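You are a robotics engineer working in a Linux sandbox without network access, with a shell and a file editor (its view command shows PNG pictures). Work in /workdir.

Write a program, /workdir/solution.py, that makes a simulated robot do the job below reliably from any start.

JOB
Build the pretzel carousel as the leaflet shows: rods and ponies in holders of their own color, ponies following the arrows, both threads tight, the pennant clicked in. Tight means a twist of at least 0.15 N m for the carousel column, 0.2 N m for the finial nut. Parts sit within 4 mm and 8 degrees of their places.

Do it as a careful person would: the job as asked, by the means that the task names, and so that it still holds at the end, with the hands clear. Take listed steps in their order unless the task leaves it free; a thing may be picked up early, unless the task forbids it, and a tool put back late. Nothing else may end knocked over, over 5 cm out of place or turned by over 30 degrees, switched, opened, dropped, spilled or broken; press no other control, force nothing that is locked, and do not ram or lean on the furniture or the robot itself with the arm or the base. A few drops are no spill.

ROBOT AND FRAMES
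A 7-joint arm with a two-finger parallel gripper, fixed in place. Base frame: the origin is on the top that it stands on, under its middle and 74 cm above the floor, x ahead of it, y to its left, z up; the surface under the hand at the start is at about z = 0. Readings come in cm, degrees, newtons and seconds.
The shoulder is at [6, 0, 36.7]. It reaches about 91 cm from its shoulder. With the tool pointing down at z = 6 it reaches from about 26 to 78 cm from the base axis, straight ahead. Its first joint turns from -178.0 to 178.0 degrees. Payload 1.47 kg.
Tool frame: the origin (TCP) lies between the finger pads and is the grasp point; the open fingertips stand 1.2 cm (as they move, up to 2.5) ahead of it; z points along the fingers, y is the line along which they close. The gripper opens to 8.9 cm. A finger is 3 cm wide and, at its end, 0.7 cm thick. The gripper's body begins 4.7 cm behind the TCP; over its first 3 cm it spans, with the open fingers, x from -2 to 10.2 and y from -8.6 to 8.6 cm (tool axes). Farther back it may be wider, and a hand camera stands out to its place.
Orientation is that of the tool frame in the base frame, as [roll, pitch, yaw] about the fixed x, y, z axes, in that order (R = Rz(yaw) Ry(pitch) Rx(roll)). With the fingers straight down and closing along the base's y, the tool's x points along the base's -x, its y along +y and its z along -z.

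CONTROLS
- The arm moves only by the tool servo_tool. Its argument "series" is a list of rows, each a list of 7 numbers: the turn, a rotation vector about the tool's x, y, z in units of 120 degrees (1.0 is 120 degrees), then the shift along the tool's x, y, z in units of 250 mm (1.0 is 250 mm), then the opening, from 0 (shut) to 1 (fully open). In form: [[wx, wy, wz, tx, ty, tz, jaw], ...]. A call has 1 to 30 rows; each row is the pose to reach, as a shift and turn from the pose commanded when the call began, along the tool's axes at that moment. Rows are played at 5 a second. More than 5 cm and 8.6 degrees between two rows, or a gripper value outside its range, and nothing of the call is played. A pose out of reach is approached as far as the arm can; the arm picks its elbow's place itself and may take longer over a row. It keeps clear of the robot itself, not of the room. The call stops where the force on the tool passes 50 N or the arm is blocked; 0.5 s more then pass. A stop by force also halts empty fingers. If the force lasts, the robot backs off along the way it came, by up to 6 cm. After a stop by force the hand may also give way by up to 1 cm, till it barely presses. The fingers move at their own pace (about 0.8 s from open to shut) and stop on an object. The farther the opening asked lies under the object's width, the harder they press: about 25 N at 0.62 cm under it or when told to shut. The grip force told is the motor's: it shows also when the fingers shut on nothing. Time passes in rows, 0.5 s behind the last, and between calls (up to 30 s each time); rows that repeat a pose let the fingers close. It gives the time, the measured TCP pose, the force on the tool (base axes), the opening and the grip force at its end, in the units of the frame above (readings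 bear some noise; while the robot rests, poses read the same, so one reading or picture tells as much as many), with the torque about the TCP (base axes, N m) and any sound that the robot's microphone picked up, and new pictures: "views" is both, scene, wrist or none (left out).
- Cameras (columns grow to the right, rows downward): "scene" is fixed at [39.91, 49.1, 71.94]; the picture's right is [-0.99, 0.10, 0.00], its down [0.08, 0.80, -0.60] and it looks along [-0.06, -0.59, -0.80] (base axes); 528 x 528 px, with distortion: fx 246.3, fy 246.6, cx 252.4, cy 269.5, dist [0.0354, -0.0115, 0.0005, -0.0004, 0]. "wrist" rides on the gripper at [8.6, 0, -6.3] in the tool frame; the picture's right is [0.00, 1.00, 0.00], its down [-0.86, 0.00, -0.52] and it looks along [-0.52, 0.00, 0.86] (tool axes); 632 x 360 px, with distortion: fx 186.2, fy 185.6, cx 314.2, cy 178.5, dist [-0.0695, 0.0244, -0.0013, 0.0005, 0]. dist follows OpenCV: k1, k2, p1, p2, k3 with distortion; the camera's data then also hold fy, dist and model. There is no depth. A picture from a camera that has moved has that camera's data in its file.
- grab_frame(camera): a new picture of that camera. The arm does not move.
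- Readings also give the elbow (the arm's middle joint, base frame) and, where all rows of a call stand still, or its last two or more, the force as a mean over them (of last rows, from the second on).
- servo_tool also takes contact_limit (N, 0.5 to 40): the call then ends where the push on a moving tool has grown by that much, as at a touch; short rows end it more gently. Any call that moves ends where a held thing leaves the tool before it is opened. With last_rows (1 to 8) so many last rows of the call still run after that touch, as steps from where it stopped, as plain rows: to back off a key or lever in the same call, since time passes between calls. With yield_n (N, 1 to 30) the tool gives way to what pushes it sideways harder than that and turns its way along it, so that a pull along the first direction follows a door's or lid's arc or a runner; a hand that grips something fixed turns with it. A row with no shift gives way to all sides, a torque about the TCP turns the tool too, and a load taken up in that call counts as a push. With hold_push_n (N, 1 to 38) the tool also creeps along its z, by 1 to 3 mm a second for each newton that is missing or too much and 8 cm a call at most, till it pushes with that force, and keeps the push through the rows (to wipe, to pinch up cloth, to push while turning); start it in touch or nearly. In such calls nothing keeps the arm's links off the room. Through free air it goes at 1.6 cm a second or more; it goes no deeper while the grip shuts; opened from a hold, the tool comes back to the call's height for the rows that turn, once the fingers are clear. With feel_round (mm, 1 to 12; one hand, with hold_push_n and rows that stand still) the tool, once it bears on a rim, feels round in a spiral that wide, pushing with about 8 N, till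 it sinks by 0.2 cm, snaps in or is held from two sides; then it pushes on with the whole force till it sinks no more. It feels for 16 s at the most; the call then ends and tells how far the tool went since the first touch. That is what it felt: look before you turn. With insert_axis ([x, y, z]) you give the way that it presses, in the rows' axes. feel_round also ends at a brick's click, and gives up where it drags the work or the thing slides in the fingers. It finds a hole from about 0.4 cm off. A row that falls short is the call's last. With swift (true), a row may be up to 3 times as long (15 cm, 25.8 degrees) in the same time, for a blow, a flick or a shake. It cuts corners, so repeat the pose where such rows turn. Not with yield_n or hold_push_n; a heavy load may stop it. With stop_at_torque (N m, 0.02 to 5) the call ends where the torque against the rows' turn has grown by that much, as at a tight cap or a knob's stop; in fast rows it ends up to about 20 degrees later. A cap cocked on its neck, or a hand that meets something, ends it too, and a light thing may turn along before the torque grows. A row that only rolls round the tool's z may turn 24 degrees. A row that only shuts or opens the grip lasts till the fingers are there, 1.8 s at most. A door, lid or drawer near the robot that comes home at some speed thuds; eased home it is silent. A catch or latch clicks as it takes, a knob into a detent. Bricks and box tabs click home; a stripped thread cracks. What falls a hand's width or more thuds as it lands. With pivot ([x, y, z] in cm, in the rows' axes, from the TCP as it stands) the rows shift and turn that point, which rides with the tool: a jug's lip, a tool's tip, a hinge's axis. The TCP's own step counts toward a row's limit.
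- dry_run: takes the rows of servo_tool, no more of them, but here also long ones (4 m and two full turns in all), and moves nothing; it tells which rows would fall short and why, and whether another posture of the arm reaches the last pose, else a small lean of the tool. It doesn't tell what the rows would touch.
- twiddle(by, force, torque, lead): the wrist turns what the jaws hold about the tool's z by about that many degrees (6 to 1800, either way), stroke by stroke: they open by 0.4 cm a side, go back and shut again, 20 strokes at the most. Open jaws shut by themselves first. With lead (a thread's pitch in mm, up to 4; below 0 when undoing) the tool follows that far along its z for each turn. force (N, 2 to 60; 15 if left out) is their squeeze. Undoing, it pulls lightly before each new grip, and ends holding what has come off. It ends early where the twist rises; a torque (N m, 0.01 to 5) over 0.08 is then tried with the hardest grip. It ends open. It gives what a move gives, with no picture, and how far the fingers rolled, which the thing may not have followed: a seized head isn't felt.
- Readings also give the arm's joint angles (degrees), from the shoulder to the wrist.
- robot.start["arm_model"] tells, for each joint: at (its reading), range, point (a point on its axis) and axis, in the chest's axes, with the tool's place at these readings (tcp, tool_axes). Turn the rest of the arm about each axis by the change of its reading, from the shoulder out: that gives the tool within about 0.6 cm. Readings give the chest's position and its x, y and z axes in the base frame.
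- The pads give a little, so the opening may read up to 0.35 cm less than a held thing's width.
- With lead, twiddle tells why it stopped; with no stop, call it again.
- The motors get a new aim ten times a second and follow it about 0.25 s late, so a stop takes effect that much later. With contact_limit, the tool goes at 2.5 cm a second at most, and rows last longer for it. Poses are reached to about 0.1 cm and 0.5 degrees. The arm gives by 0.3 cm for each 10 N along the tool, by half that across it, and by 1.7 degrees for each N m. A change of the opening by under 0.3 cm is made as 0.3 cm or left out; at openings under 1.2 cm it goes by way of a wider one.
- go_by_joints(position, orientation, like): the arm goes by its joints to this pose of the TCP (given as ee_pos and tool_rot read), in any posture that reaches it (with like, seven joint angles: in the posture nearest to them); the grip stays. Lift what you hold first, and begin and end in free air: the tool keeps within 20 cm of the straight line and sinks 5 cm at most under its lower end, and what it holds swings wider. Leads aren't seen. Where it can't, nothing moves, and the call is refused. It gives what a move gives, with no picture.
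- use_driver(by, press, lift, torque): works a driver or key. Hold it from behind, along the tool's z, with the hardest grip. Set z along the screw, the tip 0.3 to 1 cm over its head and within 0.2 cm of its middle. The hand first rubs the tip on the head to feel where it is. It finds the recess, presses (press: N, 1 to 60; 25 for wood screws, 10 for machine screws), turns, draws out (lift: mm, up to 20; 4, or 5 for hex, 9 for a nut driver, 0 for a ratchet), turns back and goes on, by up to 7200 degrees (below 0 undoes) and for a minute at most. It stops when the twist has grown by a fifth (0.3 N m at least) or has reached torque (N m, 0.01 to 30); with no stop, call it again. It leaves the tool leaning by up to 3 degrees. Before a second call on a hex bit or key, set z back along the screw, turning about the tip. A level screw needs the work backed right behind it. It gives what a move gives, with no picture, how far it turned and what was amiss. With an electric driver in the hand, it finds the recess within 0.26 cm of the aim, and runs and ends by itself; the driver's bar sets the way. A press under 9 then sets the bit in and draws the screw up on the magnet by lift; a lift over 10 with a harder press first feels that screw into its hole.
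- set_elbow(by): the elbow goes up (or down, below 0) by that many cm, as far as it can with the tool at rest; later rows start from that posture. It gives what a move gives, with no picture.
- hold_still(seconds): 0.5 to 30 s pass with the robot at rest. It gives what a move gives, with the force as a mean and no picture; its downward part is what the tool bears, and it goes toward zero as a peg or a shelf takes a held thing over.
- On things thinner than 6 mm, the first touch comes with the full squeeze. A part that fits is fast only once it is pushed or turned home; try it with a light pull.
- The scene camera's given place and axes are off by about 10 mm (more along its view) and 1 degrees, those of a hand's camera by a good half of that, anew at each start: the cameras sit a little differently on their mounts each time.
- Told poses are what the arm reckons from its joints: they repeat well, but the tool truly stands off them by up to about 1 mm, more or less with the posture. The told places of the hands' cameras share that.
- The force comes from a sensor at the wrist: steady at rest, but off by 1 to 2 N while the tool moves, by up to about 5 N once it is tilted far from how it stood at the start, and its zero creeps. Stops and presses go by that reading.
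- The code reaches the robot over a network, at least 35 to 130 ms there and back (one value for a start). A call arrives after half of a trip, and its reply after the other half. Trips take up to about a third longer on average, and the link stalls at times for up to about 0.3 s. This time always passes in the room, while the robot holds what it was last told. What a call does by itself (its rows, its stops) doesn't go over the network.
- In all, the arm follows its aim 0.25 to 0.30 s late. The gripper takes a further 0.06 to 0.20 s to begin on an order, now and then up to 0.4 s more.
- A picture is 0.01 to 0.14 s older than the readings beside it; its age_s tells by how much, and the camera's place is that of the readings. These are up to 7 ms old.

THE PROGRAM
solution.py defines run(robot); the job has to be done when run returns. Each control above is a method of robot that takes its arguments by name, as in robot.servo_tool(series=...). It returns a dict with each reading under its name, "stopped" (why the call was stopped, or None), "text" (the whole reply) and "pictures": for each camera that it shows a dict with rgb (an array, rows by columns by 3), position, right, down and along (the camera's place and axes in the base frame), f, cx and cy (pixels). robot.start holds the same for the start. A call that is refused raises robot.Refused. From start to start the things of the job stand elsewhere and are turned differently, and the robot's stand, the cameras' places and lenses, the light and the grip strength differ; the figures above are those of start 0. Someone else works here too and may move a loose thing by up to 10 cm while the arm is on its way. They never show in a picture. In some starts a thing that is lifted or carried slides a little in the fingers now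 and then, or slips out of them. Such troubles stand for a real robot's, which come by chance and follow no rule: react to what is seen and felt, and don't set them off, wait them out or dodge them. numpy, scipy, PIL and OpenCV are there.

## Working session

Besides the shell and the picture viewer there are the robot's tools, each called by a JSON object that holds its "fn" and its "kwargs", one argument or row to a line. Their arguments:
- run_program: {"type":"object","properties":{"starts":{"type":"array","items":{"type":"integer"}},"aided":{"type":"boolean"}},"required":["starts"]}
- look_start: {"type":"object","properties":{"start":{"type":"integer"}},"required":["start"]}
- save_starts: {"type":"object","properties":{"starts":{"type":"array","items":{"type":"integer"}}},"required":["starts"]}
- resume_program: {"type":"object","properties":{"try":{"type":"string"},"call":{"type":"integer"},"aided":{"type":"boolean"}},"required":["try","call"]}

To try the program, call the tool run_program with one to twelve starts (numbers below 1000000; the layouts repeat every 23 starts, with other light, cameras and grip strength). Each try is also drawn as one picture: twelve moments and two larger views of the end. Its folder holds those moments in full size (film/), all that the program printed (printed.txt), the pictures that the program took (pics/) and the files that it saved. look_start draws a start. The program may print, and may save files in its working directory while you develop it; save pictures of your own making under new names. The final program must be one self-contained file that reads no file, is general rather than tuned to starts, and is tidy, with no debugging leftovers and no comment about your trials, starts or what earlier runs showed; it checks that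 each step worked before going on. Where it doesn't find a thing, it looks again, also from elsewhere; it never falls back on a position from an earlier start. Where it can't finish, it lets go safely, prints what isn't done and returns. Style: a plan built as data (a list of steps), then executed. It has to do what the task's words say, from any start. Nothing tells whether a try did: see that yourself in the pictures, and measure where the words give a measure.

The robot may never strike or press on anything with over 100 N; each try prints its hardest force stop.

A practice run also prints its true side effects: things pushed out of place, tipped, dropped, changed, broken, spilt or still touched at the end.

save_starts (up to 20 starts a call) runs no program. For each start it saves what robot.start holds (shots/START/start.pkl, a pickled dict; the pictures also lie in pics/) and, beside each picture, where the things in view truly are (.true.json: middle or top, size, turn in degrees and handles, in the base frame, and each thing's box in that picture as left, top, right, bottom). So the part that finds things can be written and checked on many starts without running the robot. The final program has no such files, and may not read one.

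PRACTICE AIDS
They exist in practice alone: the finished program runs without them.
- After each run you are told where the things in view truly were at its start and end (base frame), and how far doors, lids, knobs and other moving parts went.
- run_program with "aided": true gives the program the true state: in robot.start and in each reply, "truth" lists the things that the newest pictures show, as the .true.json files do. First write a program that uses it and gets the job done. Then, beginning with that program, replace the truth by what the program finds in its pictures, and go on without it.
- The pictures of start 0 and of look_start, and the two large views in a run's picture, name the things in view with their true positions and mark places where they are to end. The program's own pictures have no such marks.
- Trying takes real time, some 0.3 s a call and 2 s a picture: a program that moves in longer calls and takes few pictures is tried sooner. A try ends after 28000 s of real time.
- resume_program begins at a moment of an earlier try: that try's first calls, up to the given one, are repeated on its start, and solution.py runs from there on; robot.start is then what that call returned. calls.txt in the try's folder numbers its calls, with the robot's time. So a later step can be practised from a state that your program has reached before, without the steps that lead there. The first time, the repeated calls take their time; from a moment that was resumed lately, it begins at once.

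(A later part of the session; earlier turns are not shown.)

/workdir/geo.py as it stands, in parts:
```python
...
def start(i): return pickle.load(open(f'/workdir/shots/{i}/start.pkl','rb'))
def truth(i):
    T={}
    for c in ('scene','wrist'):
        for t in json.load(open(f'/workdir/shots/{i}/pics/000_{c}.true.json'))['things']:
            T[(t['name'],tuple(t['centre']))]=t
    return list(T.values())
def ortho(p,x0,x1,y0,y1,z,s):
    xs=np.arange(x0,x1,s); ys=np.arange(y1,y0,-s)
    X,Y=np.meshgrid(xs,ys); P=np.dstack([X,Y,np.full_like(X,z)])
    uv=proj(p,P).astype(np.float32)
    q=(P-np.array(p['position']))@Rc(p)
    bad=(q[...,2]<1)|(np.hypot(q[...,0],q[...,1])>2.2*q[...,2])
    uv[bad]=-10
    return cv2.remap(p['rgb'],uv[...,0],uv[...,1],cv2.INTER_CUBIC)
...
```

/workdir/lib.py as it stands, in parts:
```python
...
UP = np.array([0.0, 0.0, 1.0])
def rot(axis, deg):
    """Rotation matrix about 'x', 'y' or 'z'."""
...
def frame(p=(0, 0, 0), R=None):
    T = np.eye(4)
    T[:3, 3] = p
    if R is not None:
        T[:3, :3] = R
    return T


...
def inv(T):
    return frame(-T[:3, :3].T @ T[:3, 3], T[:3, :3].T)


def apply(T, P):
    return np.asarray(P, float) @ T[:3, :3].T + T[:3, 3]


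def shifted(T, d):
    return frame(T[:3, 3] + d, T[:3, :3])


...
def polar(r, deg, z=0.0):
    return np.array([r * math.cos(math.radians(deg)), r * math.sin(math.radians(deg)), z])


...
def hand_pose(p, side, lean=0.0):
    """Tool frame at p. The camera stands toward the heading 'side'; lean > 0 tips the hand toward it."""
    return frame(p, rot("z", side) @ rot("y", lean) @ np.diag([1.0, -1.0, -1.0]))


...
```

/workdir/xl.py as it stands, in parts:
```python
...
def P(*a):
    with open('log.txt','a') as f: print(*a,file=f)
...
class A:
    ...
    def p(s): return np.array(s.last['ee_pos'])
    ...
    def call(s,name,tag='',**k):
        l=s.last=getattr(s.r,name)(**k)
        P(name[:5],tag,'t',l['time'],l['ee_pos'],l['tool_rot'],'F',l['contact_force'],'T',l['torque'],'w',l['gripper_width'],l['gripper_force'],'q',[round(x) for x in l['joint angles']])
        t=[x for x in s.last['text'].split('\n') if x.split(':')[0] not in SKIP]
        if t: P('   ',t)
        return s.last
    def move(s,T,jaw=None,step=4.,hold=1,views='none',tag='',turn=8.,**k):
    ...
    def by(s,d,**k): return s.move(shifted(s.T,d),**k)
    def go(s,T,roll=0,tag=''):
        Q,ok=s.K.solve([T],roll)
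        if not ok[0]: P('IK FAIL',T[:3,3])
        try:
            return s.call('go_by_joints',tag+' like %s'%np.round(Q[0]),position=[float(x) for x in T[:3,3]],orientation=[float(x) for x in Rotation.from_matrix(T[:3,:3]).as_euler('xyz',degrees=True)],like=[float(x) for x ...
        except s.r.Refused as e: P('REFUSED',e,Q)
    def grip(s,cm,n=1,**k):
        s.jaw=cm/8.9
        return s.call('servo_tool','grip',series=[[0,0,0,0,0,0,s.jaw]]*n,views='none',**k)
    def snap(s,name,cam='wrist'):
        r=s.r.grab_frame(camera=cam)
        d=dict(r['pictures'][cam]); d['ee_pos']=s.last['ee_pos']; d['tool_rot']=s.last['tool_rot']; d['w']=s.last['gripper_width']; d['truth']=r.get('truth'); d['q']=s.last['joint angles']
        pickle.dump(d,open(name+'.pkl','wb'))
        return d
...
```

```bash
cd /workdir && cat xl.py geo.py meas.py mont.py m7.py
```

```text
import sys; sys.path.insert(0,'/workdir')
import pickle
from lib import *
def P(*a):
    with open('log.txt','a') as f: print(*a,file=f)
def rpy(r): return Rotation.from_euler('xyz',r,degrees=True).as_matrix()
SKIP=('time','ee_pos','tool_rot','contact_force','torque','gripper_width','gripper_force','joint angles','elbow','chest position','chest axes',"joints allow a turn about the tool's z of",'stops so far')
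class A:
    def __init__(s,robot):
        import geo
        s.r=robot; s.last=robot.start; s.jaw=min(1,s.last['gripper_width']/8.9); s.K=Kinematics(robot.start if 'arm_model' in robot.start else geo.start(0))
    @property
    def p(s): return np.array(s.last['ee_pos'])
    @property
    def R(s): return rpy(s.last['tool_rot'])
    @property
    def T(s): return frame(s.p,s.R)
    def call(s,name,tag='',**k):
        l=s.last=getattr(s.r,name)(**k)
        P(name[:5],tag,'t',l['time'],l['ee_pos'],l['tool_rot'],'F',l['contact_force'],'T',l['torque'],'w',l['gripper_width'],l['gripper_force'],'q',[round(x) for x in l['joint angles']])
        t=[x for x in s.last['text'].split('\n') if x.split(':')[0] not in SKIP]
        if t: P('   ',t)
        return s.last
    def move(s,T,jaw=None,step=4.,hold=1,views='none',tag='',turn=8.,**k):
        if jaw is not None: s.jaw=jaw
        while True:
            D=inv(s.T)@T; d=D[:3,3]; w=Rotation.from_matrix(D[:3,:3]).as_rotvec(degrees=True)
            n=int(max(1,np.ceil(np.linalg.norm(d)/step),np.ceil(np.linalg.norm(w)/turn)))
            m=min(n,30-hold)
            rows=[[*(w*i/n/120),*(d*i/n/25),s.jaw] for i in range(1,m+1)]
            rows+=[rows[-1]]*hold
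            s.call('servo_tool',tag,series=[[float(x) for x in r] for r in rows],views=views if m==n else 'none',**k)
            if m==n or s.last['stopped']: return s.last
    def by(s,d,**k): return s.move(shifted(s.T,d),**k)
    def go(s,T,roll=0,tag=''):
        Q,ok=s.K.solve([T],roll)
        if not ok[0]: P('IK FAIL',T[:3,3])
        try:
            return s.call('go_by_joints',tag+' like %s'%np.round(Q[0]),position=[float(x) for x in T[:3,3]],orientation=[float(x) for x in Rotation.from_matrix(T[:3,:3]).as_euler('xyz',degrees=True)],like=[float(x) for x in Q[0]])
        except s.r.Refused as e: P('REFUSED',e,Q)
    def grip(s,cm,n=1,**k):
        s.jaw=cm/8.9
        return s.call('servo_tool','grip',series=[[0,0,0,0,0,0,s.jaw]]*n,views='none',**k)
    def snap(s,name,cam='wrist'):
        r=s.r.grab_frame(camera=cam)
        d=dict(r['pictures'][cam]); d['ee_pos']=s.last['ee_pos']; d['tool_rot']=s.last['tool_rot']; d['w']=s.last['gripper_width']; d['truth']=r.get('truth'); d['q']=s.last['joint angles']
        pickle.dump(d,open(name+'.pkl','wb'))
        return d
def campose(target,side,lean,dist):
    T=hand_pose((0,0,0),side,lean); R=T[:3,:3]
    T[:3,3]=np.array(target)-R@np.array([-0.5155,0,0.8569])*dist-R@np.array([8.6,0,-6.3])
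    return T
import numpy as np, cv2, pickle, json
def Kd(p):
    return np.array([[p['f'],0,p['cx']],[0,p.get('fy',p['f']),p['cy']],[0,0,1.]]), np.array(p['dist'],float)
def Rc(p): return np.array([p['right'],p['down'],p['along']],float).T
def rays(p,uv):
    K,d=Kd(p); uv=np.array(uv,float).reshape(-1,1,2)
    n=cv2.undistortPointsIter(uv,K,d,None,None,(3,30,1e-7)).reshape(-1,2)
    r=np.c_[n,np.ones(len(n))]@Rc(p).T
    return r/np.linalg.norm(r,axis=1,keepdims=True)
def onz(p,uv,z):
    r=rays(p,uv); c=np.array(p['position'],float)
    return c+r*((z-c[2])/r[:,2])[:,None]
def proj(p,X):
    X=np.array(X,float); sh=X.shape
    q=(X.reshape(-1,3)-np.array(p['position']))@Rc(p)
    x=q[:,0]/q[:,2]; y=q[:,1]/q[:,2]; k1,k2,p1,p2,k3=p['dist']; r2=x*x+y*y
    g=1+k1*r2+k2*r2**2+k3*r2**3
    u=x*g+2*p1*x*y+p2*(r2+2*x*x); v=y*g+p1*(r2+2*y*y)+2*p2*x*y
    return np.c_[u*p['f']+p['cx'],v*p.get('fy',p['f'])+p['cy']].reshape(sh[:-1]+(2,))
def tri(obs):
    A=np.zeros((3,3)); b=np.zeros(3)
    for p,uv in obs:
        r=rays(p,uv)[0]; M=np.eye(3)-np.outer(r,r); A+=M; b+=M@np.array(p['position'])
    return np.linalg.solve(A,b)
def start(i): return pickle.load(open(f'/workdir/shots/{i}/start.pkl','rb'))
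def truth(i):
    T={}
    for c in ('scene','wrist'):
        for t in json.load(open(f'/workdir/shots/{i}/pics/000_{c}.true.json'))['things']:
            T[(t['name'],tuple(t['centre']))]=t
    return list(T.values())
def ortho(p,x0,x1,y0,y1,z,s):
    xs=np.arange(x0,x1,s); ys=np.arange(y1,y0,-s)
    X,Y=np.meshgrid(xs,ys); P=np.dstack([X,Y,np.full_like(X,z)])
    uv=proj(p,P).astype(np.float32)
    q=(P-np.array(p['position']))@Rc(p)
    bad=(q[...,2]<1)|(np.hypot(q[...,0],q[...,1])>2.2*q[...,2])
    uv[bad]=-10
    return cv2.remap(p['rgb'],uv[...,0],uv[...,1],cv2.INTER_CUBIC)
def load(run,n):
    import glob
    return pickle.load(open(glob.glob(f'/workdir/runs/{run}*/{n}.pkl')[0],'rb'))
def plane(p,o,u,v,u0,u1,v0,v1,s,grid=1.0,label=''):
    U,V=np.meshgrid(np.arange(u0,u1,s),np.arange(v1,v0,-s))
    uv=proj(p,np.array(o,float)+U[...,None]*np.array(u,float)+V[...,None]*np.array(v,float)).astype(np.float32)
    im=cv2.remap(p['rgb'],uv[...,0],uv[...,1],cv2.INTER_CUBIC)[:,:,::-1].copy()
    if grid:
        g=im.copy()
        for a in np.arange(np.ceil(u0/grid)*grid,u1,grid):
            x=int(round((a-u0)/s)); cv2.line(g,(x,0),(x,len(im)),(0,255,0) if a else (0,0,255),1); cv2.putText(im,'%g'%a,(x+2,12),0,0.4,(255,255,255),1)
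        for a in np.arange(np.ceil(v0/grid)*grid,v1,grid):
            y=int(round((v1-a)/s)); cv2.line(g,(0,y),(im.shape[1],y),(0,255,0) if a else (0,0,255),1); cv2.putText(im,'%g'%a,(2,y-2),0,0.4,(255,255,255),1)
        im=cv2.addWeighted(im,0.7,g,0.3,0)
    cv2.putText(im,label,(30,30),0,0.6,(0,255,255),1)
    return im
from xl import *
import geo
np.set_printoptions(precision=3,suppress=True,linewidth=170)
def outline(solids,T,view):
    out=[]
    for s in solids:
        W=T@s.T; r=s.outline(apply(inv(W),view.eye))
        out.append(np.c_[apply(W,r[:,:3]),r[:,3:6]@W[:3,:3].T,r[:,6:9]@W[:3,:3].T])
    return np.concatenate(out)
def normals(view,r):
    uv=view.project(r[:,:3]); t=view.project(r[:,:3]+0.01*r[:,3:6]/np.linalg.norm(r[:,3:6],axis=1,keepdims=True))-uv
    t/=np.linalg.norm(t,axis=1,keepdims=True)+1e-12
    n=np.c_[-t[:,1],t[:,0]]; n*=np.sign(((view.project(r[:,:3]+0.01*r[:,6:9])-uv)*n).sum(1))[:,None]
    return uv,n
def find(view,uv,n,R):
    ts=np.arange(-R-1,R+1.01,0.25)
    pr=sample(view.smooth,uv[:,None]+n[:,None]*ts[None,:,None])
    g=np.linalg.norm(pr[:,8:]-pr[:,:-8],axis=2); t=ts[4:-4]
    k=np.argmax(g*np.exp(-0.5*(t/R)**2),axis=1); 
    i=np.arange(len(k))
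    for _ in range(4):
        k=np.clip(k,1,len(t)-2); k=k+(g[i,k+1]>g[i,k]).astype(int)-(g[i,k-1]>g[i,k]).astype(int)
    ok=(k>1)&(k<len(t)-2); k=np.clip(k,2,len(t)-3)
    a,b,c=g[i,k-2],g[i,k],g[i,k+2]
    d=t[k]+0.5*np.clip(0.5*(a-c)/np.minimum(a-2*b+c,-1e-6),-1,1)
    return d,ok&(b>18)
FING=box(-1.9,1.9,4.2,9,-8,1.5)+box(-1.9,1.9,-9,-4.2,-8,1.5)+box(-3,3,-6,6,-15,-4.5)
def mkview(run,n,mount=np.eye(4)):
    p=geo.load(run,n); T=frame(p['ee_pos'],rpy(p['tool_rot'])); v=View(p,FING.moved(T),mount); v.tool=T; v.pic=p; return v
def mountT(x): return frame(x[:3],Rotation.from_rotvec(x[3:6],degrees=True).as_matrix())
def fit(views,model,x0,sig,rounds=(5,3,2,1.5,1.5),cam=None,verbose=True,draw=None):
    # model(x)->(solids,T,blocks); cam(x)->mount
    x=np.array(x0,float); x0=x.copy(); sig=np.array(sig,float)
    def setcam(x):
        if cam:
            for v in views: v.T=v.told@cam(x)
    for R in rounds:
        setcam(x); S,T,B=model(x); A=[];b=[];per=[];dr=[]
        for v in views:
            r=outline(S,T,v); uv,n=normals(v,r)
            P=r[:,:3]+0.1*r[:,6:9]/np.linalg.norm(r[:,6:9],axis=1,keepdims=True)
            ok=v.inside(uv)&~v.hand.hides(v.eye,r[:,:3],0.1)&~B.moved(T).hides(v.eye,r[:,:3],-0.04)&(r[:,2]>-0.1)
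            d,g=find(v,uv,n,R); g&=ok
            J=np.zeros((len(r),len(x)))
            for j in range(len(x)):
                y=x.copy(); y[j]+=1e-5
                if cam: v.T=v.told@cam(y)
                S2,T2,_=model(y); r2=outline(S2,T2,v)
                if len(r2)==len(r): J[:,j]=((v.project(r2[:,:3])-uv)*n).sum(1)/1e-5
                if cam: v.T=v.told@cam(x)
            A.append(J[g]); b.append(d[g]); per.append((g.sum(),ok.sum(),np.median(np.abs(d[g])) if g.any() else 0)); dr.append((uv[ok],uv[g]+n[g]*d[g,None]))
        A=np.concatenate(A); b=np.concatenate(b); dx=np.zeros(len(x))
        for it in range(12):
            res=b-A@dx; s=max(0.3,R/2*0.7**it); w=1/(1+(res/s)**2)**2
            H=(A.T*w)@A/0.5**2+np.diag(1/sig**2)
            dx=np.linalg.solve(H,(A.T*w)@b/0.5**2-(x-x0)/sig**2)
        x+=dx
    setcam(x)
    if verbose: print(' '.join('%d/%d:%.2f'%p for p in per)); print('x',x); print('sd',np.sqrt(np.diag(np.linalg.inv(H))))
    if draw:
        ims=[]
        for v,(a,c) in zip(views,dr):
            if not len(a): continue
            m=(a.min(0)+a.max(0))/2; h=np.ptp(a,axis=0).max()/2+8; k=draw/2/h
            M=np.array([[k,0,draw/2-k*m[0]],[0,k,draw/2-k*m[1]]])
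            im=cv2.warpAffine(v.rgb.astype(np.uint8)[:,:,::-1],M,(draw,draw),flags=cv2.INTER_CUBIC)
            for q in a: cv2.circle(im,tuple(np.round((M@[*q,1])*16).astype(int)),20,(0,0,255),-1,cv2.LINE_AA,4)
            ims.append(im)
        c=max(1,1600//draw)
        while len(ims)>c and len(ims)%c: ims.append(ims[0]*0)
        cv2.imwrite('v/a.png',np.vstack([np.hstack(ims[i:i+c]) for i in range(0,len(ims),c)]))
    return x
def base_model(d):
    top,R,zs,rs,sx,sy,ix,iy,zc,rc,ro,ri,ra,al,aw,hw,hl,a0=d
    S=[Lathe('brown',[(R,0),(R,top),(0,top)],pitch=0.8)]; B=cylinder(R,0,top)+cylinder(0.4,top,top+1.3)
    for k in range(6):
        T=flat(0,0,60*k)@flat(rs,0,90)
        S+=[Prism('c',rectangle(sx,sy),top,zs,T),Prism('c',rectangle(ix,iy)[::-1],top,zs,T)]; B+=box(-sx,sx,-sy,sy,top,zs,T)
        T=flat(0,0,60*k+30)@flat(rc,0)
        S+=[Lathe('c',[(ro,top),(ro,zc),(ri,zc),(ri-0.25,top)],T)]; B+=cylinder(ro,top,zc,T)
        T=flat(0,0,60*k+30)@flat(ra,0,90)
        S+=[Prism('w',[(a0,-aw),(hl,-aw),(hl,-hw),(al,0),(hl,hw),(hl,aw),(a0,aw)],top,top,T,0.25)]
    return S,B
D0=[2.6,9.2,3.7,7.6,1.42,0.75,1.05,0.4,4.2,4.0,1.1,0.88,7.9,0.8,0.17,0.42,0.05,-0.8]
if __name__=='__main__':
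    V=[mkview('007',f'c{k}') for k in range(9)]
    def model(x):
        S,B=base_model(x[10:] if len(x)>10 else D0); return S,flat(x[6],x[7],x[8],x[9]),B
    x=fit(V,model,[0]*6+[47.1,1.3,-136,0],[.5]*3+[.6]*3+[1,1,2,.05],(8,6,4,3),lambda x:mountT(x))
    x=fit(V,model,list(x)+D0,[.5]*3+[.6]*3+[1,1,2,.001]+[.3]*18,(3,2,1.5,1.5),lambda x:mountT(x),draw=530)
    pickle.dump(x,open('cal007.pkl','wb'))
import sys,pickle,cv2,numpy as np,glob
# mont.py rundir scale cols crop names...
d=sys.argv[1]; sc=float(sys.argv[2]); cols=int(sys.argv[3]); crop=[int(x) for x in sys.argv[4].split(',')]
ims=[]
for n in sys.argv[5:]:
    try: im=pickle.load(open(f'{d}/{n}.pkl','rb'))['rgb'][:,:,::-1]
    except FileNotFoundError: im=cv2.imread(glob.glob(f'{d}/pics/{n}*.png')[0])
    im=im[crop[1]:crop[3],crop[0]:crop[2]]
    im=cv2.resize(im,None,fx=sc,fy=sc,interpolation=cv2.INTER_CUBIC)
    cv2.putText(im,n,(3,15),0,0.55,(0,255,255),1); ims.append(im)
while len(ims)%cols: ims.append(np.zeros_like(ims[0]))
cv2.imwrite('v/a.png',np.vstack([np.hstack(ims[i:i+cols]) for i in range(0,len(ims),cols)]))
from meas import *
K=Kinematics(geo.start(0))
def draw(p,q,w,crop=None,sc=1,hand=True,stand=False):
    v=View(p); im=p['rgb'][:,:,::-1].copy(); im=cv2.resize(im,None,fx=sc,fy=sc,interpolation=cv2.INTER_CUBIC)
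    L=K.links(np.array([q],float))[0]; T=L[6]@K.tool
    B=np.r_[arm_balls(L),moved_balls(T,np.r_[finger_balls(w),palm_balls(w)])]
    m=np.zeros(im.shape[:2],np.uint8)
    sph=np.random.default_rng(0).normal(size=(150,3)); sph/=np.linalg.norm(sph,axis=1,keepdims=True)
    for b in B:
        uv=v.project(b[:3]+b[3]*sph)
        if (uv<-900).any(): continue
        cv2.fillConvexPoly(m,cv2.convexHull(((uv+.5)*sc).astype(np.int32)),1)
    cs,_=cv2.findContours(m,cv2.RETR_LIST,cv2.CHAIN_APPROX_NONE); cv2.drawContours(im,cs,-1,(0,0,255),1)
    if stand:
        for T,s in zip(STAND.poses,STAND.sizes):
            for z in (-s[2],s[2]):
                P=[polar(s[3],a,z) for a in range(0,361,20)] if s[3] else [(x*s[0],y*s[1],z) for x,y in ((1,1),(1,-1),(-1,-1),(-1,1),(1,1))]
                uv=v.project(apply(T,P))
                if (uv>-900).all(): cv2.polylines(im,[((uv+.5)*sc).astype(np.int32)],False,(0,255,0),1)
    if crop: c=(v.project(T[:3,3]-5*T[:3,2])*sc).astype(int); im=np.pad(im,((crop,crop),(crop,crop),(0,0)))[c[1]:c[1]+2*crop,c[0]:c[0]+2*crop]
    return im
ims=[]
for i in (1,13,17,14,4,20):
    s=geo.start(i); ims.append(draw(s['pictures']['scene'],s['joint angles'],8.9,stand=True))
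g=[]
for n,w in (('g8.9',8.9),('g0.8',.8),('g_b',.8)):
    p=geo.load('007',n); p=dict(p); 
    p['position']=np.array(p['position'])-0.8*np.array(frame(p['ee_pos'],rpy(p['tool_rot']))[:3,1 if n!='g_b' else 0])
    g.append(draw(p,p['q'],w,264,2.5))
cv2.imwrite('v/a.png',np.vstack([np.hstack(ims[:3]),np.hstack(ims[3:]),np.hstack(g)]))
```

```bash
cd /workdir && ls start0/pics shots/0 shots/0/pics runs/007_start21 | head -120; python3 -c "
import geo,numpy as np
for t in geo.truth(0): print(t)
s=geo.start(0); print(s.keys()); print(s['text'])
"
```

```text
runs/007_start21:
c0.pkl
c1.pkl
c2.pkl
c3.pkl
c4.pkl
c5.pkl
c6.pkl
c7.pkl
c8.pkl
calls.txt
can0.pkl
col0.pkl
col1.pkl
film
film.png
g0.8.pkl
g3.pkl
g5.4.pkl
g8.9.pkl
g_b.pkl
g_c.pkl
gui0.pkl
gui1.pkl
gw0.8.pkl
gw3.pkl
gw5.4.pkl
gw8.9.pkl
log.txt
nut0.pkl
nut1.pkl
pics
pony0.pkl
pony1.pkl
printed.txt
rod0.pkl
rod1.pkl
rod2.pkl
rod3.pkl
solution.py

shots/0:
pics
start.pkl

shots/0/pics:
000_scene.json
000_scene.png
000_scene.true.json
000_wrist.json
000_wrist.png
000_wrist.true.json

start0/pics:
000_scene.json
000_scene.png
000_wrist.json
000_wrist.png
{'name': 'carousel base', 'centre': [22.5, -6.1, 2.1], 'size': [18.4, 18.4, 4.2], 'yaw': 90.0, 'tilt': 0, 'foot_top_z': [0.0, 4.2], 'box': [439, 147, 547, 229]}
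{'name': 'rod guide', 'centre': [32.3, 11.3, 1.0], 'size': [11.0, 10.8, 2.0], 'yaw': -90.0, 'tilt': 0, 'foot_top_z': [0.0, 2.0], 'box': [508, 204, 568, 240]}
{'name': 'pink pretzel rod', 'centre': [18.5, -21.2, 7.4], 'size': [1.5, 1.5, 12.4], 'yaw': 89.0, 'tilt': 0, 'foot_top_z': [1.2, 13.6], 'box': [422, 176, 472, 224]}
{'name': 'white pretzel rod', 'centre': [29.9, -21.4, 7.4], 'size': [1.5, 1.5, 12.4], 'yaw': 89.0, 'tilt': 0, 'foot_top_z': [1.2, 13.6], 'box': [403, 222, 440, 274]}
{'name': 'pink pretzel rod', 'centre': [22.3, -21.3, 7.4], 'size': [1.5, 1.5, 12.4], 'yaw': 89.0, 'tilt': 0, 'foot_top_z': [1.2, 13.6], 'box': [416, 192, 461, 244]}
{'name': 'white pretzel rod', 'centre': [33.7, -21.5, 7.4], 'size': [1.5, 1.5, 12.4], 'yaw': 89.0, 'tilt': 0, 'foot_top_z': [1.2, 13.6]}
{'name': 'pink pretzel rod', 'centre': [26.1, -21.3, 7.4], 'size': [1.5, 1.5, 12.4], 'yaw': 89.0, 'tilt': 0, 'foot_top_z': [1.2, 13.6], 'box': [410, 208, 449, 260]}
{'name': 'white pretzel rod', 'centre': [37.5, -21.5, 7.4], 'size': [1.5, 1.5, 12.4], 'yaw': 89.0, 'tilt': 0, 'foot_top_z': [1.2, 13.6]}
{'name': 'blue pony', 'centre': [18.1, -31.3, 4.0], 'size': [5.4, 0.8, 6.0], 'yaw': -118.0, 'tilt': 0, 'foot_top_z': [1.0, 7.0], 'box': [358, 171, 387, 191]}
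{'name': 'yellow pony', 'centre': [23.4, -34.1, 4.0], 'size': [5.4, 0.8, 6.0], 'yaw': -118.0, 'tilt': 0, 'foot_top_z': [1.0, 7.0], 'box': [339, 195, 367, 215]}
{'name': 'purple pony', 'centre': [28.7, -36.9, 4.0], 'size': [5.4, 0.8, 6.0], 'yaw': -118.0, 'tilt': 0, 'foot_top_z': [1.0, 7.0], 'box': [323, 216, 348, 237]}
{'name': 'blue pony', 'centre': [14.0, -38.9, 4.0], 'size': [5.4, 0.8, 6.0], 'yaw': -118.0, 'tilt': 0, 'foot_top_z': [1.0, 7.0], 'box': [313, 148, 345, 170]}
{'name': 'yellow pony', 'centre': [19.3, -41.7, 4.0], 'size': [5.4, 0.8, 6.0], 'yaw': -118.0, 'tilt': 0, 'foot_top_z': [1.0, 7.0], 'box': [296, 177, 325, 197]}
{'name': 'purple pony', 'centre': [24.6, -44.5, 4.0], 'size': [5.4, 0.8, 6.0], 'yaw': -118.0, 'tilt': 0, 'foot_top_z': [1.0, 7.0], 'box': [281, 202, 309, 221]}
{'name': 'striped canopy', 'centre': [48.8, 32.1, 2.9], 'size': [18.4, 18.4, 5.8], 'yaw': 166.0, 'tilt': 0, 'foot_top_z': [0.0, 5.8], 'box': [533, 242, 651, 298]}
{'name': 'carousel column', 'centre': [13.6, 35.5, 1.1], 'size': [3.0, 3.0, 17.1], 'yaw': -161.0, 'tilt': 93, 'foot_top_z': [-0.9, 3.1], 'box': [788, 174, 916, 199]}
dict_keys(['stopped', 'text', 'time', 'ee_pos', 'tool_rot', 'contact_force', 'torque', 'gripper_width', 'gripper_force', 'joint angles', 'elbow', 'chest position', 'chest axes', 'pictures', 'arm_model'])
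time: 0.0
ee_pos: [10.28, -41.91, 25.21]
tool_rot: [-180.0, 0.0, -179.9]
contact_force: [0.0, 0.0, 0.0]
torque: [0.0, 0.0, 0.0]
gripper_width: 8.87
gripper_force: 0.2
joint angles: [-86.1, -3.5, 1.9, 134.0, 0.1, 49.5, 95.6]
elbow: [6.41, -3.39, 66.29]
chest position: [0.01, 0.01, 36.71]
chest axes: [[1.0, 0.0004, 0.0], [-0.0004, 1.0, 0.0], [0.0, 0.0, 1.0]]
```

View /workdir/start0/pics/000_scene.png

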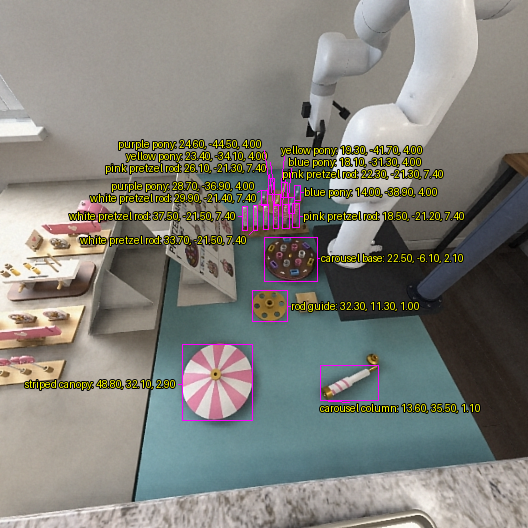

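```bash
cd /workdir && cat > ov.py <<'E'
import geo,numpy as np,cv2
ims=[]
for i in range(23):
    s=geo.start(i); p=s['pictures']['scene']
    im=geo.ortho(p,-45,95,-75,75,0,0.45)[:,:,::-1].copy()
    def px(x,y): return (int((x+45)/0.45),int((75-y)/0.45))
    for r in (36,58,72): cv2.circle(im,px(6,0),int(r/0.45),(0,255,255),1)
    cv2.putText(im,str(i),(5,20),0,0.7,(0,0,255),2)
    ims.append(im)
    T=geo.truth(i)
    def f(n): 
        L=[t for t in T if n in t['name']]
        if not L: return '   -   '
        c=np.array([t['centre'] for t in L]); d=np.hypot(c[:,0]-6,c[:,1]); a=np.degrees(np.arctan2(c[:,1],c[:,0]-6))
        return '%s %2.0f..%2.0f@%4.0f'%(n[:4],d.min(),d.max(),a.mean()) if len(L)>1 else '%s %2.0f@%4.0f'%(n[:4],d[0],a[0])
    print(i,*[f(n) for n in ('base','column','guide','rod','pony','canopy')],sep=' | ')
ims.append(ims[0]*0)
cv2.imwrite('v/a.png',np.vstack([np.hstack(ims[i:i+6]) for i in range(0,24,6)]))
E
python3 ov.py
```

```text
0 | base 18@ -20 | colu 36@  78 | guid 29@  23 | rod 25..38@ -36 | pony 34..48@ -68 | cano 54@  37
1 | base 38@  11 | colu 54@  37 | guid 57@  16 | rod 19..57@  -8 | pony 26..39@ -52 | cano 81@  15
2 | base 34@  56 | colu 42@  73 | guid 35@  89 | rod 35..51@  46 | pony 53..67@  33 | cano 47@ 123
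3 | base 38@ -70 | colu 51@ -57 | guid 54@ -78 | rod 22..54@ -52 | pony 11..23@   5 | cano 77@ -73
4 | base 39@ -42 | colu 71@ -17 | guid 61@ -34 | rod 25..61@ -61 | pony 20..33@ -93 | cano 84@ -29
5 | base 43@  54 | colu 39@  79 | guid 62@  65 | rod 23..62@  40 | pony 18..31@  -2 | cano 82@  69
6 | base 27@ -40 | colu 22@ -84 | guid 27@  14 | rod 27..50@ -43 | pony 47..61@ -62 | cano 43@  40
7 | base 36@ -73 | colu 49@ -43 | guid 67@ -57 | rod 18..67@ -56 | pony 14..29@   2 | cano 74@ -93
8 | base 42@  34 | colu 30@   8 | guid 31@  62 | rod 31..61@  28 | pony 67..77@  22 | cano 32@ 106
9 | base 40@ -46 | colu 32@ -32 | guid 60@ -38 | rod 22..60@ -61 | pony 38..50@ -91 | cano 76@ -25
10 | base 43@  36 | colu 28@  17 | guid 30@  60 | rod 30..59@  28 | pony 66..76@  20 | cano 36@  97
11 | base 35@ -11 | colu 53@  32 | guid 50@   8 | rod 18..50@ -32 | pony 20..32@ -80 | cano 71@  18
12 | base 29@  22 | colu 17@   9 | guid 28@  61 | rod 28..47@   8 | pony 41..56@ -25 | cano 51@  87
13 | base 44@  39 | colu 39@   9 | guid 33@  65 | rod 33..60@  28 | pony 66..79@  20 | cano 32@ 105
14 | base 32@  28 | colu 46@   3 | guid 55@  14 | rod 17..55@  -7 | pony 23..36@ -55 | cano 80@  17
15 | base 27@  15 | colu 51@  14 | guid 39@  -9 | rod 19..39@ -32 | pony 20..34@ -79 | cano 70@  18
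16 | base 25@  34 | colu 44@  89 | guid 44@  53 | rod 18..44@   0 | pony 22..35@ -47 | cano 64@  60
17 | base 30@  46 | colu 75@  16 | guid 51@  13 | rod 21..51@ -15 | pony 20..33@ -57 | cano 73@  30
18 | base 32@  -4 | colu 17@  17 | guid 48@  10 | rod 17..48@ -22 | pony 22..34@ -68 | cano 70@  18
19 | base 45@  54 | colu 34@  75 | guid 63@  63 | rod 26..63@  45 | pony 22..37@   4 | cano 82@  71
20 | base 28@  -7 | colu 42@  11 | guid 32@  46 | rod 32..54@  -4 | pony 56..65@ -24 | cano 34@  88
21 | base 41@   2 | colu 45@  37 | guid 59@  14 | rod 20..59@  -9 | pony 19..34@ -58 | cano 75@  25
22 | base 34@  14 | colu 50@  34 | guid 60@  13 | rod 20..60@ -12 | pony 18..32@ -58 | cano 78@  20
```

View /workdir/v/a.png

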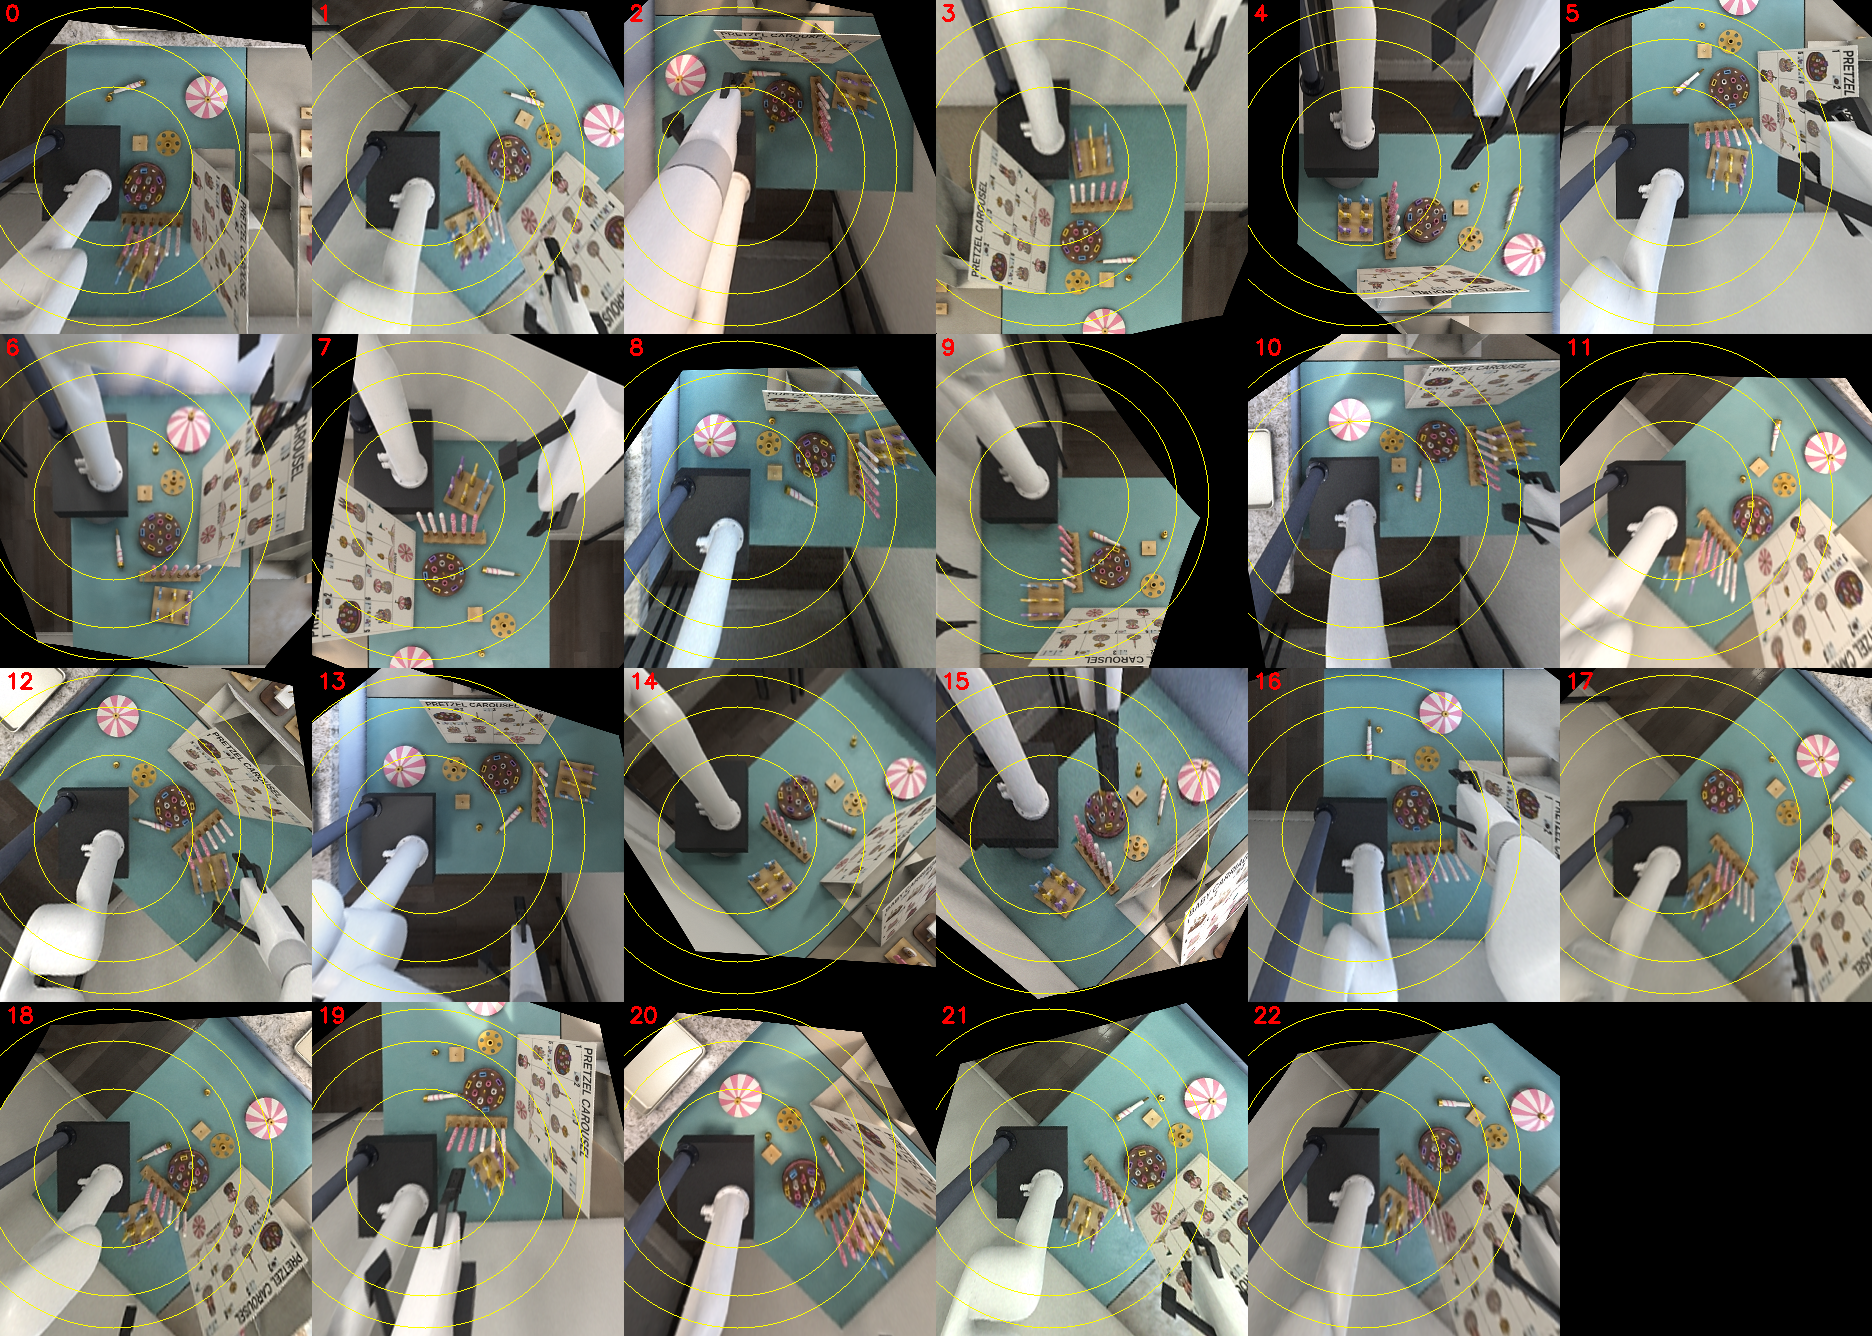

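```bash
cd /workdir && cat >> xl.py <<'E'
def tr(a,name):
    r=a.r.grab_frame(camera='scene'); L=[t for t in r.get('truth',[]) if name in t['name']]
    for t in L: P('   TRUTH',t['name'],t['centre'],t['yaw'],t['tilt'],t['foot_top_z'])
    return L
E
cat > solution.py <<'E'
import sys; sys.path.insert(0,'/workdir')
from xl import *
def run(robot):
    a=A(robot)
    a.by((0,0,max(0,32-a.p[2])))
    yaw=31.8; c=np.array([41.83,27.01,1.13]); u=polar(1,yaw); 
    C=frame(c,rot('z',yaw)@rot('y',93))@frame((0,0,-8.55))   # column frame, origin at the foot
    g=apply(C,(0,0,6.0))
    G=hand_pose(g,yaw,30); 
    low=2.5*math.cos(math.radians(30))+1.5*math.sin(math.radians(30))
    G=shifted(G,-G[:3,2]*((low+0.25-g[2])/math.cos(math.radians(30))))
    a.go(shifted(G,(0,0,22)))
    a.move(shifted(G,(0,0,5)),jaw=4.5/8.9,tag='pre')
    a.snap('pre')
    a.call('hold_still',seconds=0.5)
    a.move(G,step=1.5,contact_limit=8,tag='down')
    a.grip(0)
    a.snap('held0')
    H=inv(a.T)@C
    a.by((0,0,3),step=1.5); a.call('hold_still',seconds=0.5); tr(a,'column')
    a.by((0,0,18)); 
    U=frame((42,27,0),rot('z',yaw))@inv(H)
    a.go(shifted(U,(0,0,10)))
    a.snap('held1'); tr(a,'column')
    a.move(shifted(U,(0,0,1.0)))
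    a.move(shifted(U,(0,0,-0.5)),step=0.3,contact_limit=2,tag='set')
    a.call('hold_still',seconds=0.5); tr(a,'column')
    a.grip(5); tr(a,'column')
    a.move(a.T@frame((0,0,-7)))
    a.by((0,0,15))
    L=tr(a,'column'); p=np.array([*L[0]['centre'][:2],0])
    G=hand_pose(p+UP*13.7,yaw)
    a.go(shifted(G,(0,0,9)))
    a.snap('top0')
    a.move(G,step=2,contact_limit=5)
    a.grip(0); a.snap('top1'); tr(a,'column')
    a.by((0,0,10))
    B=hand_pose((47.08,1.24,13.7+2.6),0)
    a.move(shifted(B,(0,0,6)))
    a.snap('top2'); tr(a,'column'); tr(a,'base')
    a.move(shifted(B,(0,0,2)))
    a.move(shifted(B,(0,0,-0.5)),step=0.3,contact_limit=3,tag='stud')
    a.call('hold_still',seconds=0.5); tr(a,'column')
    a.snap('top3')
E
python3 -c "import solution"
```

```text
(no output)
```

{"fn": "run_program", "kwargs": {
  "starts": [21],
  "aided": true
}}

```text
start 21: the program ran to its end; ended at 47 s after 40 calls; force stops 0; side effects: cr column is still touched; picture: runs/008_start21/film.png
truly, at the start (base frame, cm): carousel base middle [47.1, 1.3, 2.1], turned -136.0 degrees; rod guide middle [63.4, 14.5, 1.0], turned -121.0 degrees; pink pretzel rod middle [25.7, 0.3, 7.4], turned 40.0 degrees; white pretzel rod middle [33.1, -8.4, 7.4], turned 40.0 degrees; pink pretzel rod middle [28.2, -2.6, 7.4], turned 40.0 degrees; white pretzel rod middle [35.5, -11.3, 7.4], turned 40.0 degrees; pink pretzel rod middle [30.6, -5.5, 7.4], turned 40.0 degrees; white pretzel rod middle [38.0, -14.2, 7.4], turned 40.0 degrees; blue pony middle [16.3, -15.8, 4.0], turned -113.0 degrees; yellow pony middle [21.8, -18.2, 4.0], turned -113.0 degrees; purple pony middle [27.3, -20.6, 4.0], turned -113.0 degrees; blue pony middle [12.9, -23.7, 4.0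], turned -113.0 degrees; yellow pony middle [18.4, -26.1, 4.0], turned -113.0 degrees; purple pony middle [23.9, -28.5, 4.0], turned -113.0 degrees; striped canopy middle [73.7, 31.1, 2.9], turned 48.0 degrees; carousel column middle [41.9, 27.0, 1.1], turned 32.0 degrees
truly, at the end (base frame, cm): carousel base middle [47.1, 1.3, 2.1], turned -136.0 degrees; rod guide middle [63.4, 14.5, 1.0], turned -121.0 degrees; pink pretzel rod middle [25.7, 0.3, 7.4], turned 40.0 degrees; white pretzel rod middle [33.1, -8.4, 7.4], turned 40.0 degrees; pink pretzel rod middle [28.2, -2.6, 7.4], turned 40.0 degrees; white pretzel rod middle [35.5, -11.3, 7.4], turned 40.0 degrees; pink pretzel rod middle [30.6, -5.5, 7.4], turned 40.0 degrees; white pretzel rod middle [38.0, -14.2, 7.4], turned 40.0 degrees; blue pony middle [16.3, -15.8, 4.0], turned -113.0 degrees; yellow pony middle [21.8, -18.2, 4.0], turned -113.0 degrees; purple pony middle [27.3, -20.6, 4.0], turned -113.0 degrees; blue pony middle [12.9, -23.7, 4.0], turned -113.0 degrees; yellow pony middle [18.4, -26.1, 4.0], turned -113.0 degrees; purple pony middle [23.9, -28.5, 4.0], turned -113.0 degrees; striped canopy middle [73.7, 31.1, 2.9], turned 48.0 degrees; carousel column middle [47.1, 1.3, 11.7], turned -180.0 degrees
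```

```bash
cd /workdir && cat runs/008_start21/log.txt | cut -c1-260; tail -5 runs/008_start21/calls.txt
```

```text
servo  t 1.0 [46.12, 3.5, 33.68] [180.0, 0.0, 179.9] F [-0.1, 0.2, -0.1] T [-0.04, -0.02, 0.0] w 8.88 0.0 q [87, -44, -66, 126, -40, 79, -141]
    ['mean force: [-0.05, 0.08, -0.05]']
go_by  like [ 36.  22.   0. 100.   2.  88.   4.] t 4.6 [40.62, 26.25, 25.08] [179.9, 30.2, 31.9] F [-0.1, 0.4, -0.2] T [-0.04, 0.01, 0.03] w 8.88 0.0 q [36, 22, 0, 99, 2, 88, 4]
servo pre t 6.4 [40.63, 26.27, 8.23] [-179.7, 29.8, 31.6] F [0.0, 0.4, 0.3] T [-0.03, -0.02, 0.03] w 4.49 0.1 q [35, 39, 1, 105, 2, 66, 3]
hold_  t 7.5 [40.6, 26.27, 8.25] [-179.7, 29.8, 31.7] F [-0.1, 0.1, 0.0] T [0.0, -0.02, 0.01] w 4.49 0.1 q [35, 39, 1, 105, 2, 66, 3]
    ['mean force: [-0.1, 0.26, 0.16]']
servo down t 10.3 [40.62, 26.26, 3.22] [179.7, 30.0, 31.9] F [-0.4, 0.4, 0.3] T [-0.03, -0.06, 0.04] w 4.49 0.0 q [35, 46, 1, 103, 1, 62, 3]
servo grip t 11.7 [40.61, 26.26, 3.22] [179.8, 30.0, 31.9] F [-0.4, 0.6, 0.5] T [-0.03, -0.06, 0.04] w 2.21 27.4 q [35, 46, 1, 103, 1, 62, 3]
    ['mean force: [-0.3, 0.46, 0.23]']
servo  t 12.9 [40.64, 26.27, 6.15] [179.7, 30.0, 31.9] F [0.1, 0.5, -0.7] T [-0.06, 0.02, 0.03] w 2.21 27.9 q [35, 42, 1, 104, 1, 64, 3]
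hold_  t 14.0 [40.64, 26.26, 6.15] [179.7, 30.0, 31.9] F [0.0, 0.5, -0.6] T [-0.05, 0.0, 0.03] w 2.21 27.7 q [35, 42, 1, 104, 1, 64, 3]
    ['mean force: [0.12, 0.58, -0.62]']
   TRUTH carousel column [41.9, 27.0, 4.1] 31.0 93 [2.1, 6.0]
servo  t 15.8 [40.6, 26.21, 24.21] [179.7, 30.1, 31.9] F [0.3, 0.5, -0.6] T [-0.04, 0.04, 0.02] w 2.21 28.4 q [34, 23, 2, 100, 1, 87, 4]
go_by  like [ 43.  39.   0. 162.  11. -83.   4.] t 19.9 [40.29, 25.92, 17.07] [179.3, -63.1, 32.1] F [0.0, 0.5, 0.1] T [-0.09, 0.12, -0.07] w 2.21 27.8 q [44, 39, 0, 162, 11, -83, 4]
   TRUTH carousel column [42.0, 27.0, 18.6] -148.0 0 [10.1, 27.2]
servo  t 21.4 [40.24, 25.97, 7.87] [179.6, -62.8, 32.3] F [-0.2, 0.8, 0.6] T [-0.16, 0.17, -0.11] w 2.21 28.4 q [43, 62, -1, 149, 10, -93, 6]
servo set t 23.1 [40.24, 26.0, 7.02] [179.7, -62.8, 31.8] F [-0.2, 0.4, 1.2] T [-0.1, 0.1, -0.07] w 2.21 27.5 q [43, 64, 0, 147, 10, -93, 6]
    ["stopped in row 6: the force on the tool changed by as much as was asked; the commanded pose now lies on the row's line, as far along as the tool got"]
hold_  t 24.1 [40.24, 25.99, 7.02] [179.7, -62.8, 31.8] F [-0.1, 0.2, 1.4] T [-0.08, 0.1, -0.04] w 2.21 28.5 q [43, 64, 0, 147, 10, -93, 6]
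    ['mean force: [-0.05, 0.36, 1.43]']
   TRUTH carousel column [42.0, 27.1, 8.6] -148.0 1 [0.0, 17.1]
servo grip t 25.4 [40.24, 25.99, 7.01] [179.7, -62.8, 31.8] F [0.0, 0.3, 1.1] T [-0.11, 0.15, -0.05] w 4.99 0.0 q [43, 64, 0, 147, 10, -93, 6]
    ['mean force: [-0.08, 0.35, 1.12]']
   TRUTH carousel column [41.9, 26.9, 8.6] -148.0 0 [0.0, 17.1]
servo  t 27.8 [34.92, 22.76, 10.21] [179.7, -62.8, 31.8] F [0.0, 0.5, 0.8] T [-0.1, 0.12, -0.07] w 4.99 0.0 q [109, 85, -39, 164, 22, -84, 74]
servo  t 30.1 [34.98, 22.7, 25.18] [179.2, -62.8, 32.2] F [0.1, 0.5, 0.9] T [-0.1, 0.13, -0.05] w 4.99 0.1 q [98, 13, -48, 181, 13, -70, 13]
   TRUTH carousel column [41.9, 27.0, 8.6] -148.0 0 [0.0, 17.1]
go_by  like [ 37.   4.   0. 130.   0.  46.   5.] t 33.1 [41.9, 26.99, 22.72] [180.0, -0.1, 31.9] F [-0.1, 0.1, -0.1] T [-0.01, -0.02, -0.01] w 4.99 0.1 q [40, 4, -3, 130, 0, 46, 5]
servo  t 37.6 [41.89, 26.96, 13.63] [180.0, -0.1, 31.9] F [-0.2, 0.0, 0.3] T [0.0, -0.02, 0.0] w 4.99 0.1 q [36, 15, 1, 133, -1, 31, 6]
servo grip t 39.0 [41.89, 26.96, 13.63] [180.0, -0.1, 31.9] F [-0.2, 0.0, 0.4] T [0.0, -0.03, 0.01] w 1.61 28.1 q [36, 15, 1, 133, -1, 31, 6]
    ['mean force: [-0.09, -0.06, 0.35]']
   TRUTH carousel column [41.9, 27.0, 8.6] -148.0 0 [0.0, 17.1]
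servo  t 40.5 [41.93, 27.02, 23.76] [180.0, -0.1, 31.9] F [-0.4, 0.2, -0.5] T [-0.03, -0.05, -0.01] w 1.61 28.1 q [35, 3, 2, 129, 0, 48, 5]
servo  t 42.7 [46.95, 1.24, 22.27] [179.8, 0.2, -0.2] F [-0.3, 0.0, -0.5] T [0.0, -0.04, 0.0] w 1.61 28.0 q [16, -2, -14, 138, -1, 44, 3]
   TRUTH carousel column [46.9, 1.2, 17.2] 180.0 0 [8.6, 25.7]
   TRUTH carousel base [47.1, 1.3, 2.1] -136.0 0 [0.0, 4.2]
servo  t 43.8 [47.09, 1.24, 18.22] [179.9, 0.1, -0.2] F [0.0, 0.0, -0.6] T [0.0, 0.01, 0.0] w 1.61 28.0 q [16, 3, -14, 140, 1, 37, 1]
servo stud t 45.8 [47.07, 1.25, 16.75] [180.0, 0.1, 0.0] F [-0.6, 0.0, 0.6] T [0.07, 0.0, -0.03] w 1.61 27.9 q [16, 5, -14, 141, 2, 34, 0]
    ["stopped in row 7: the force on the tool changed by as much as was asked; the commanded pose now lies on the row's line, as far along as the tool got"]
hold_  t 46.9 [47.07, 1.25, 16.75] [180.0, 0.1, 0.0] F [-0.5, -0.3, 0.3] T [0.07, -0.01, -0.02] w 1.61 28.0 q [16, 5, -14, 141, 2, 34, 0]
    ['mean force: [-0.55, -0.13, 0.42]']
   TRUTH carousel column [47.1, 1.3, 11.7] -180.0 0 [3.1, 20.2]
36 43.8 s servo_tool
37 45.8 s servo_tool
38 46.9 s hold_still
39 46.9 s grab_frame
40 46.9 s grab_frame
```

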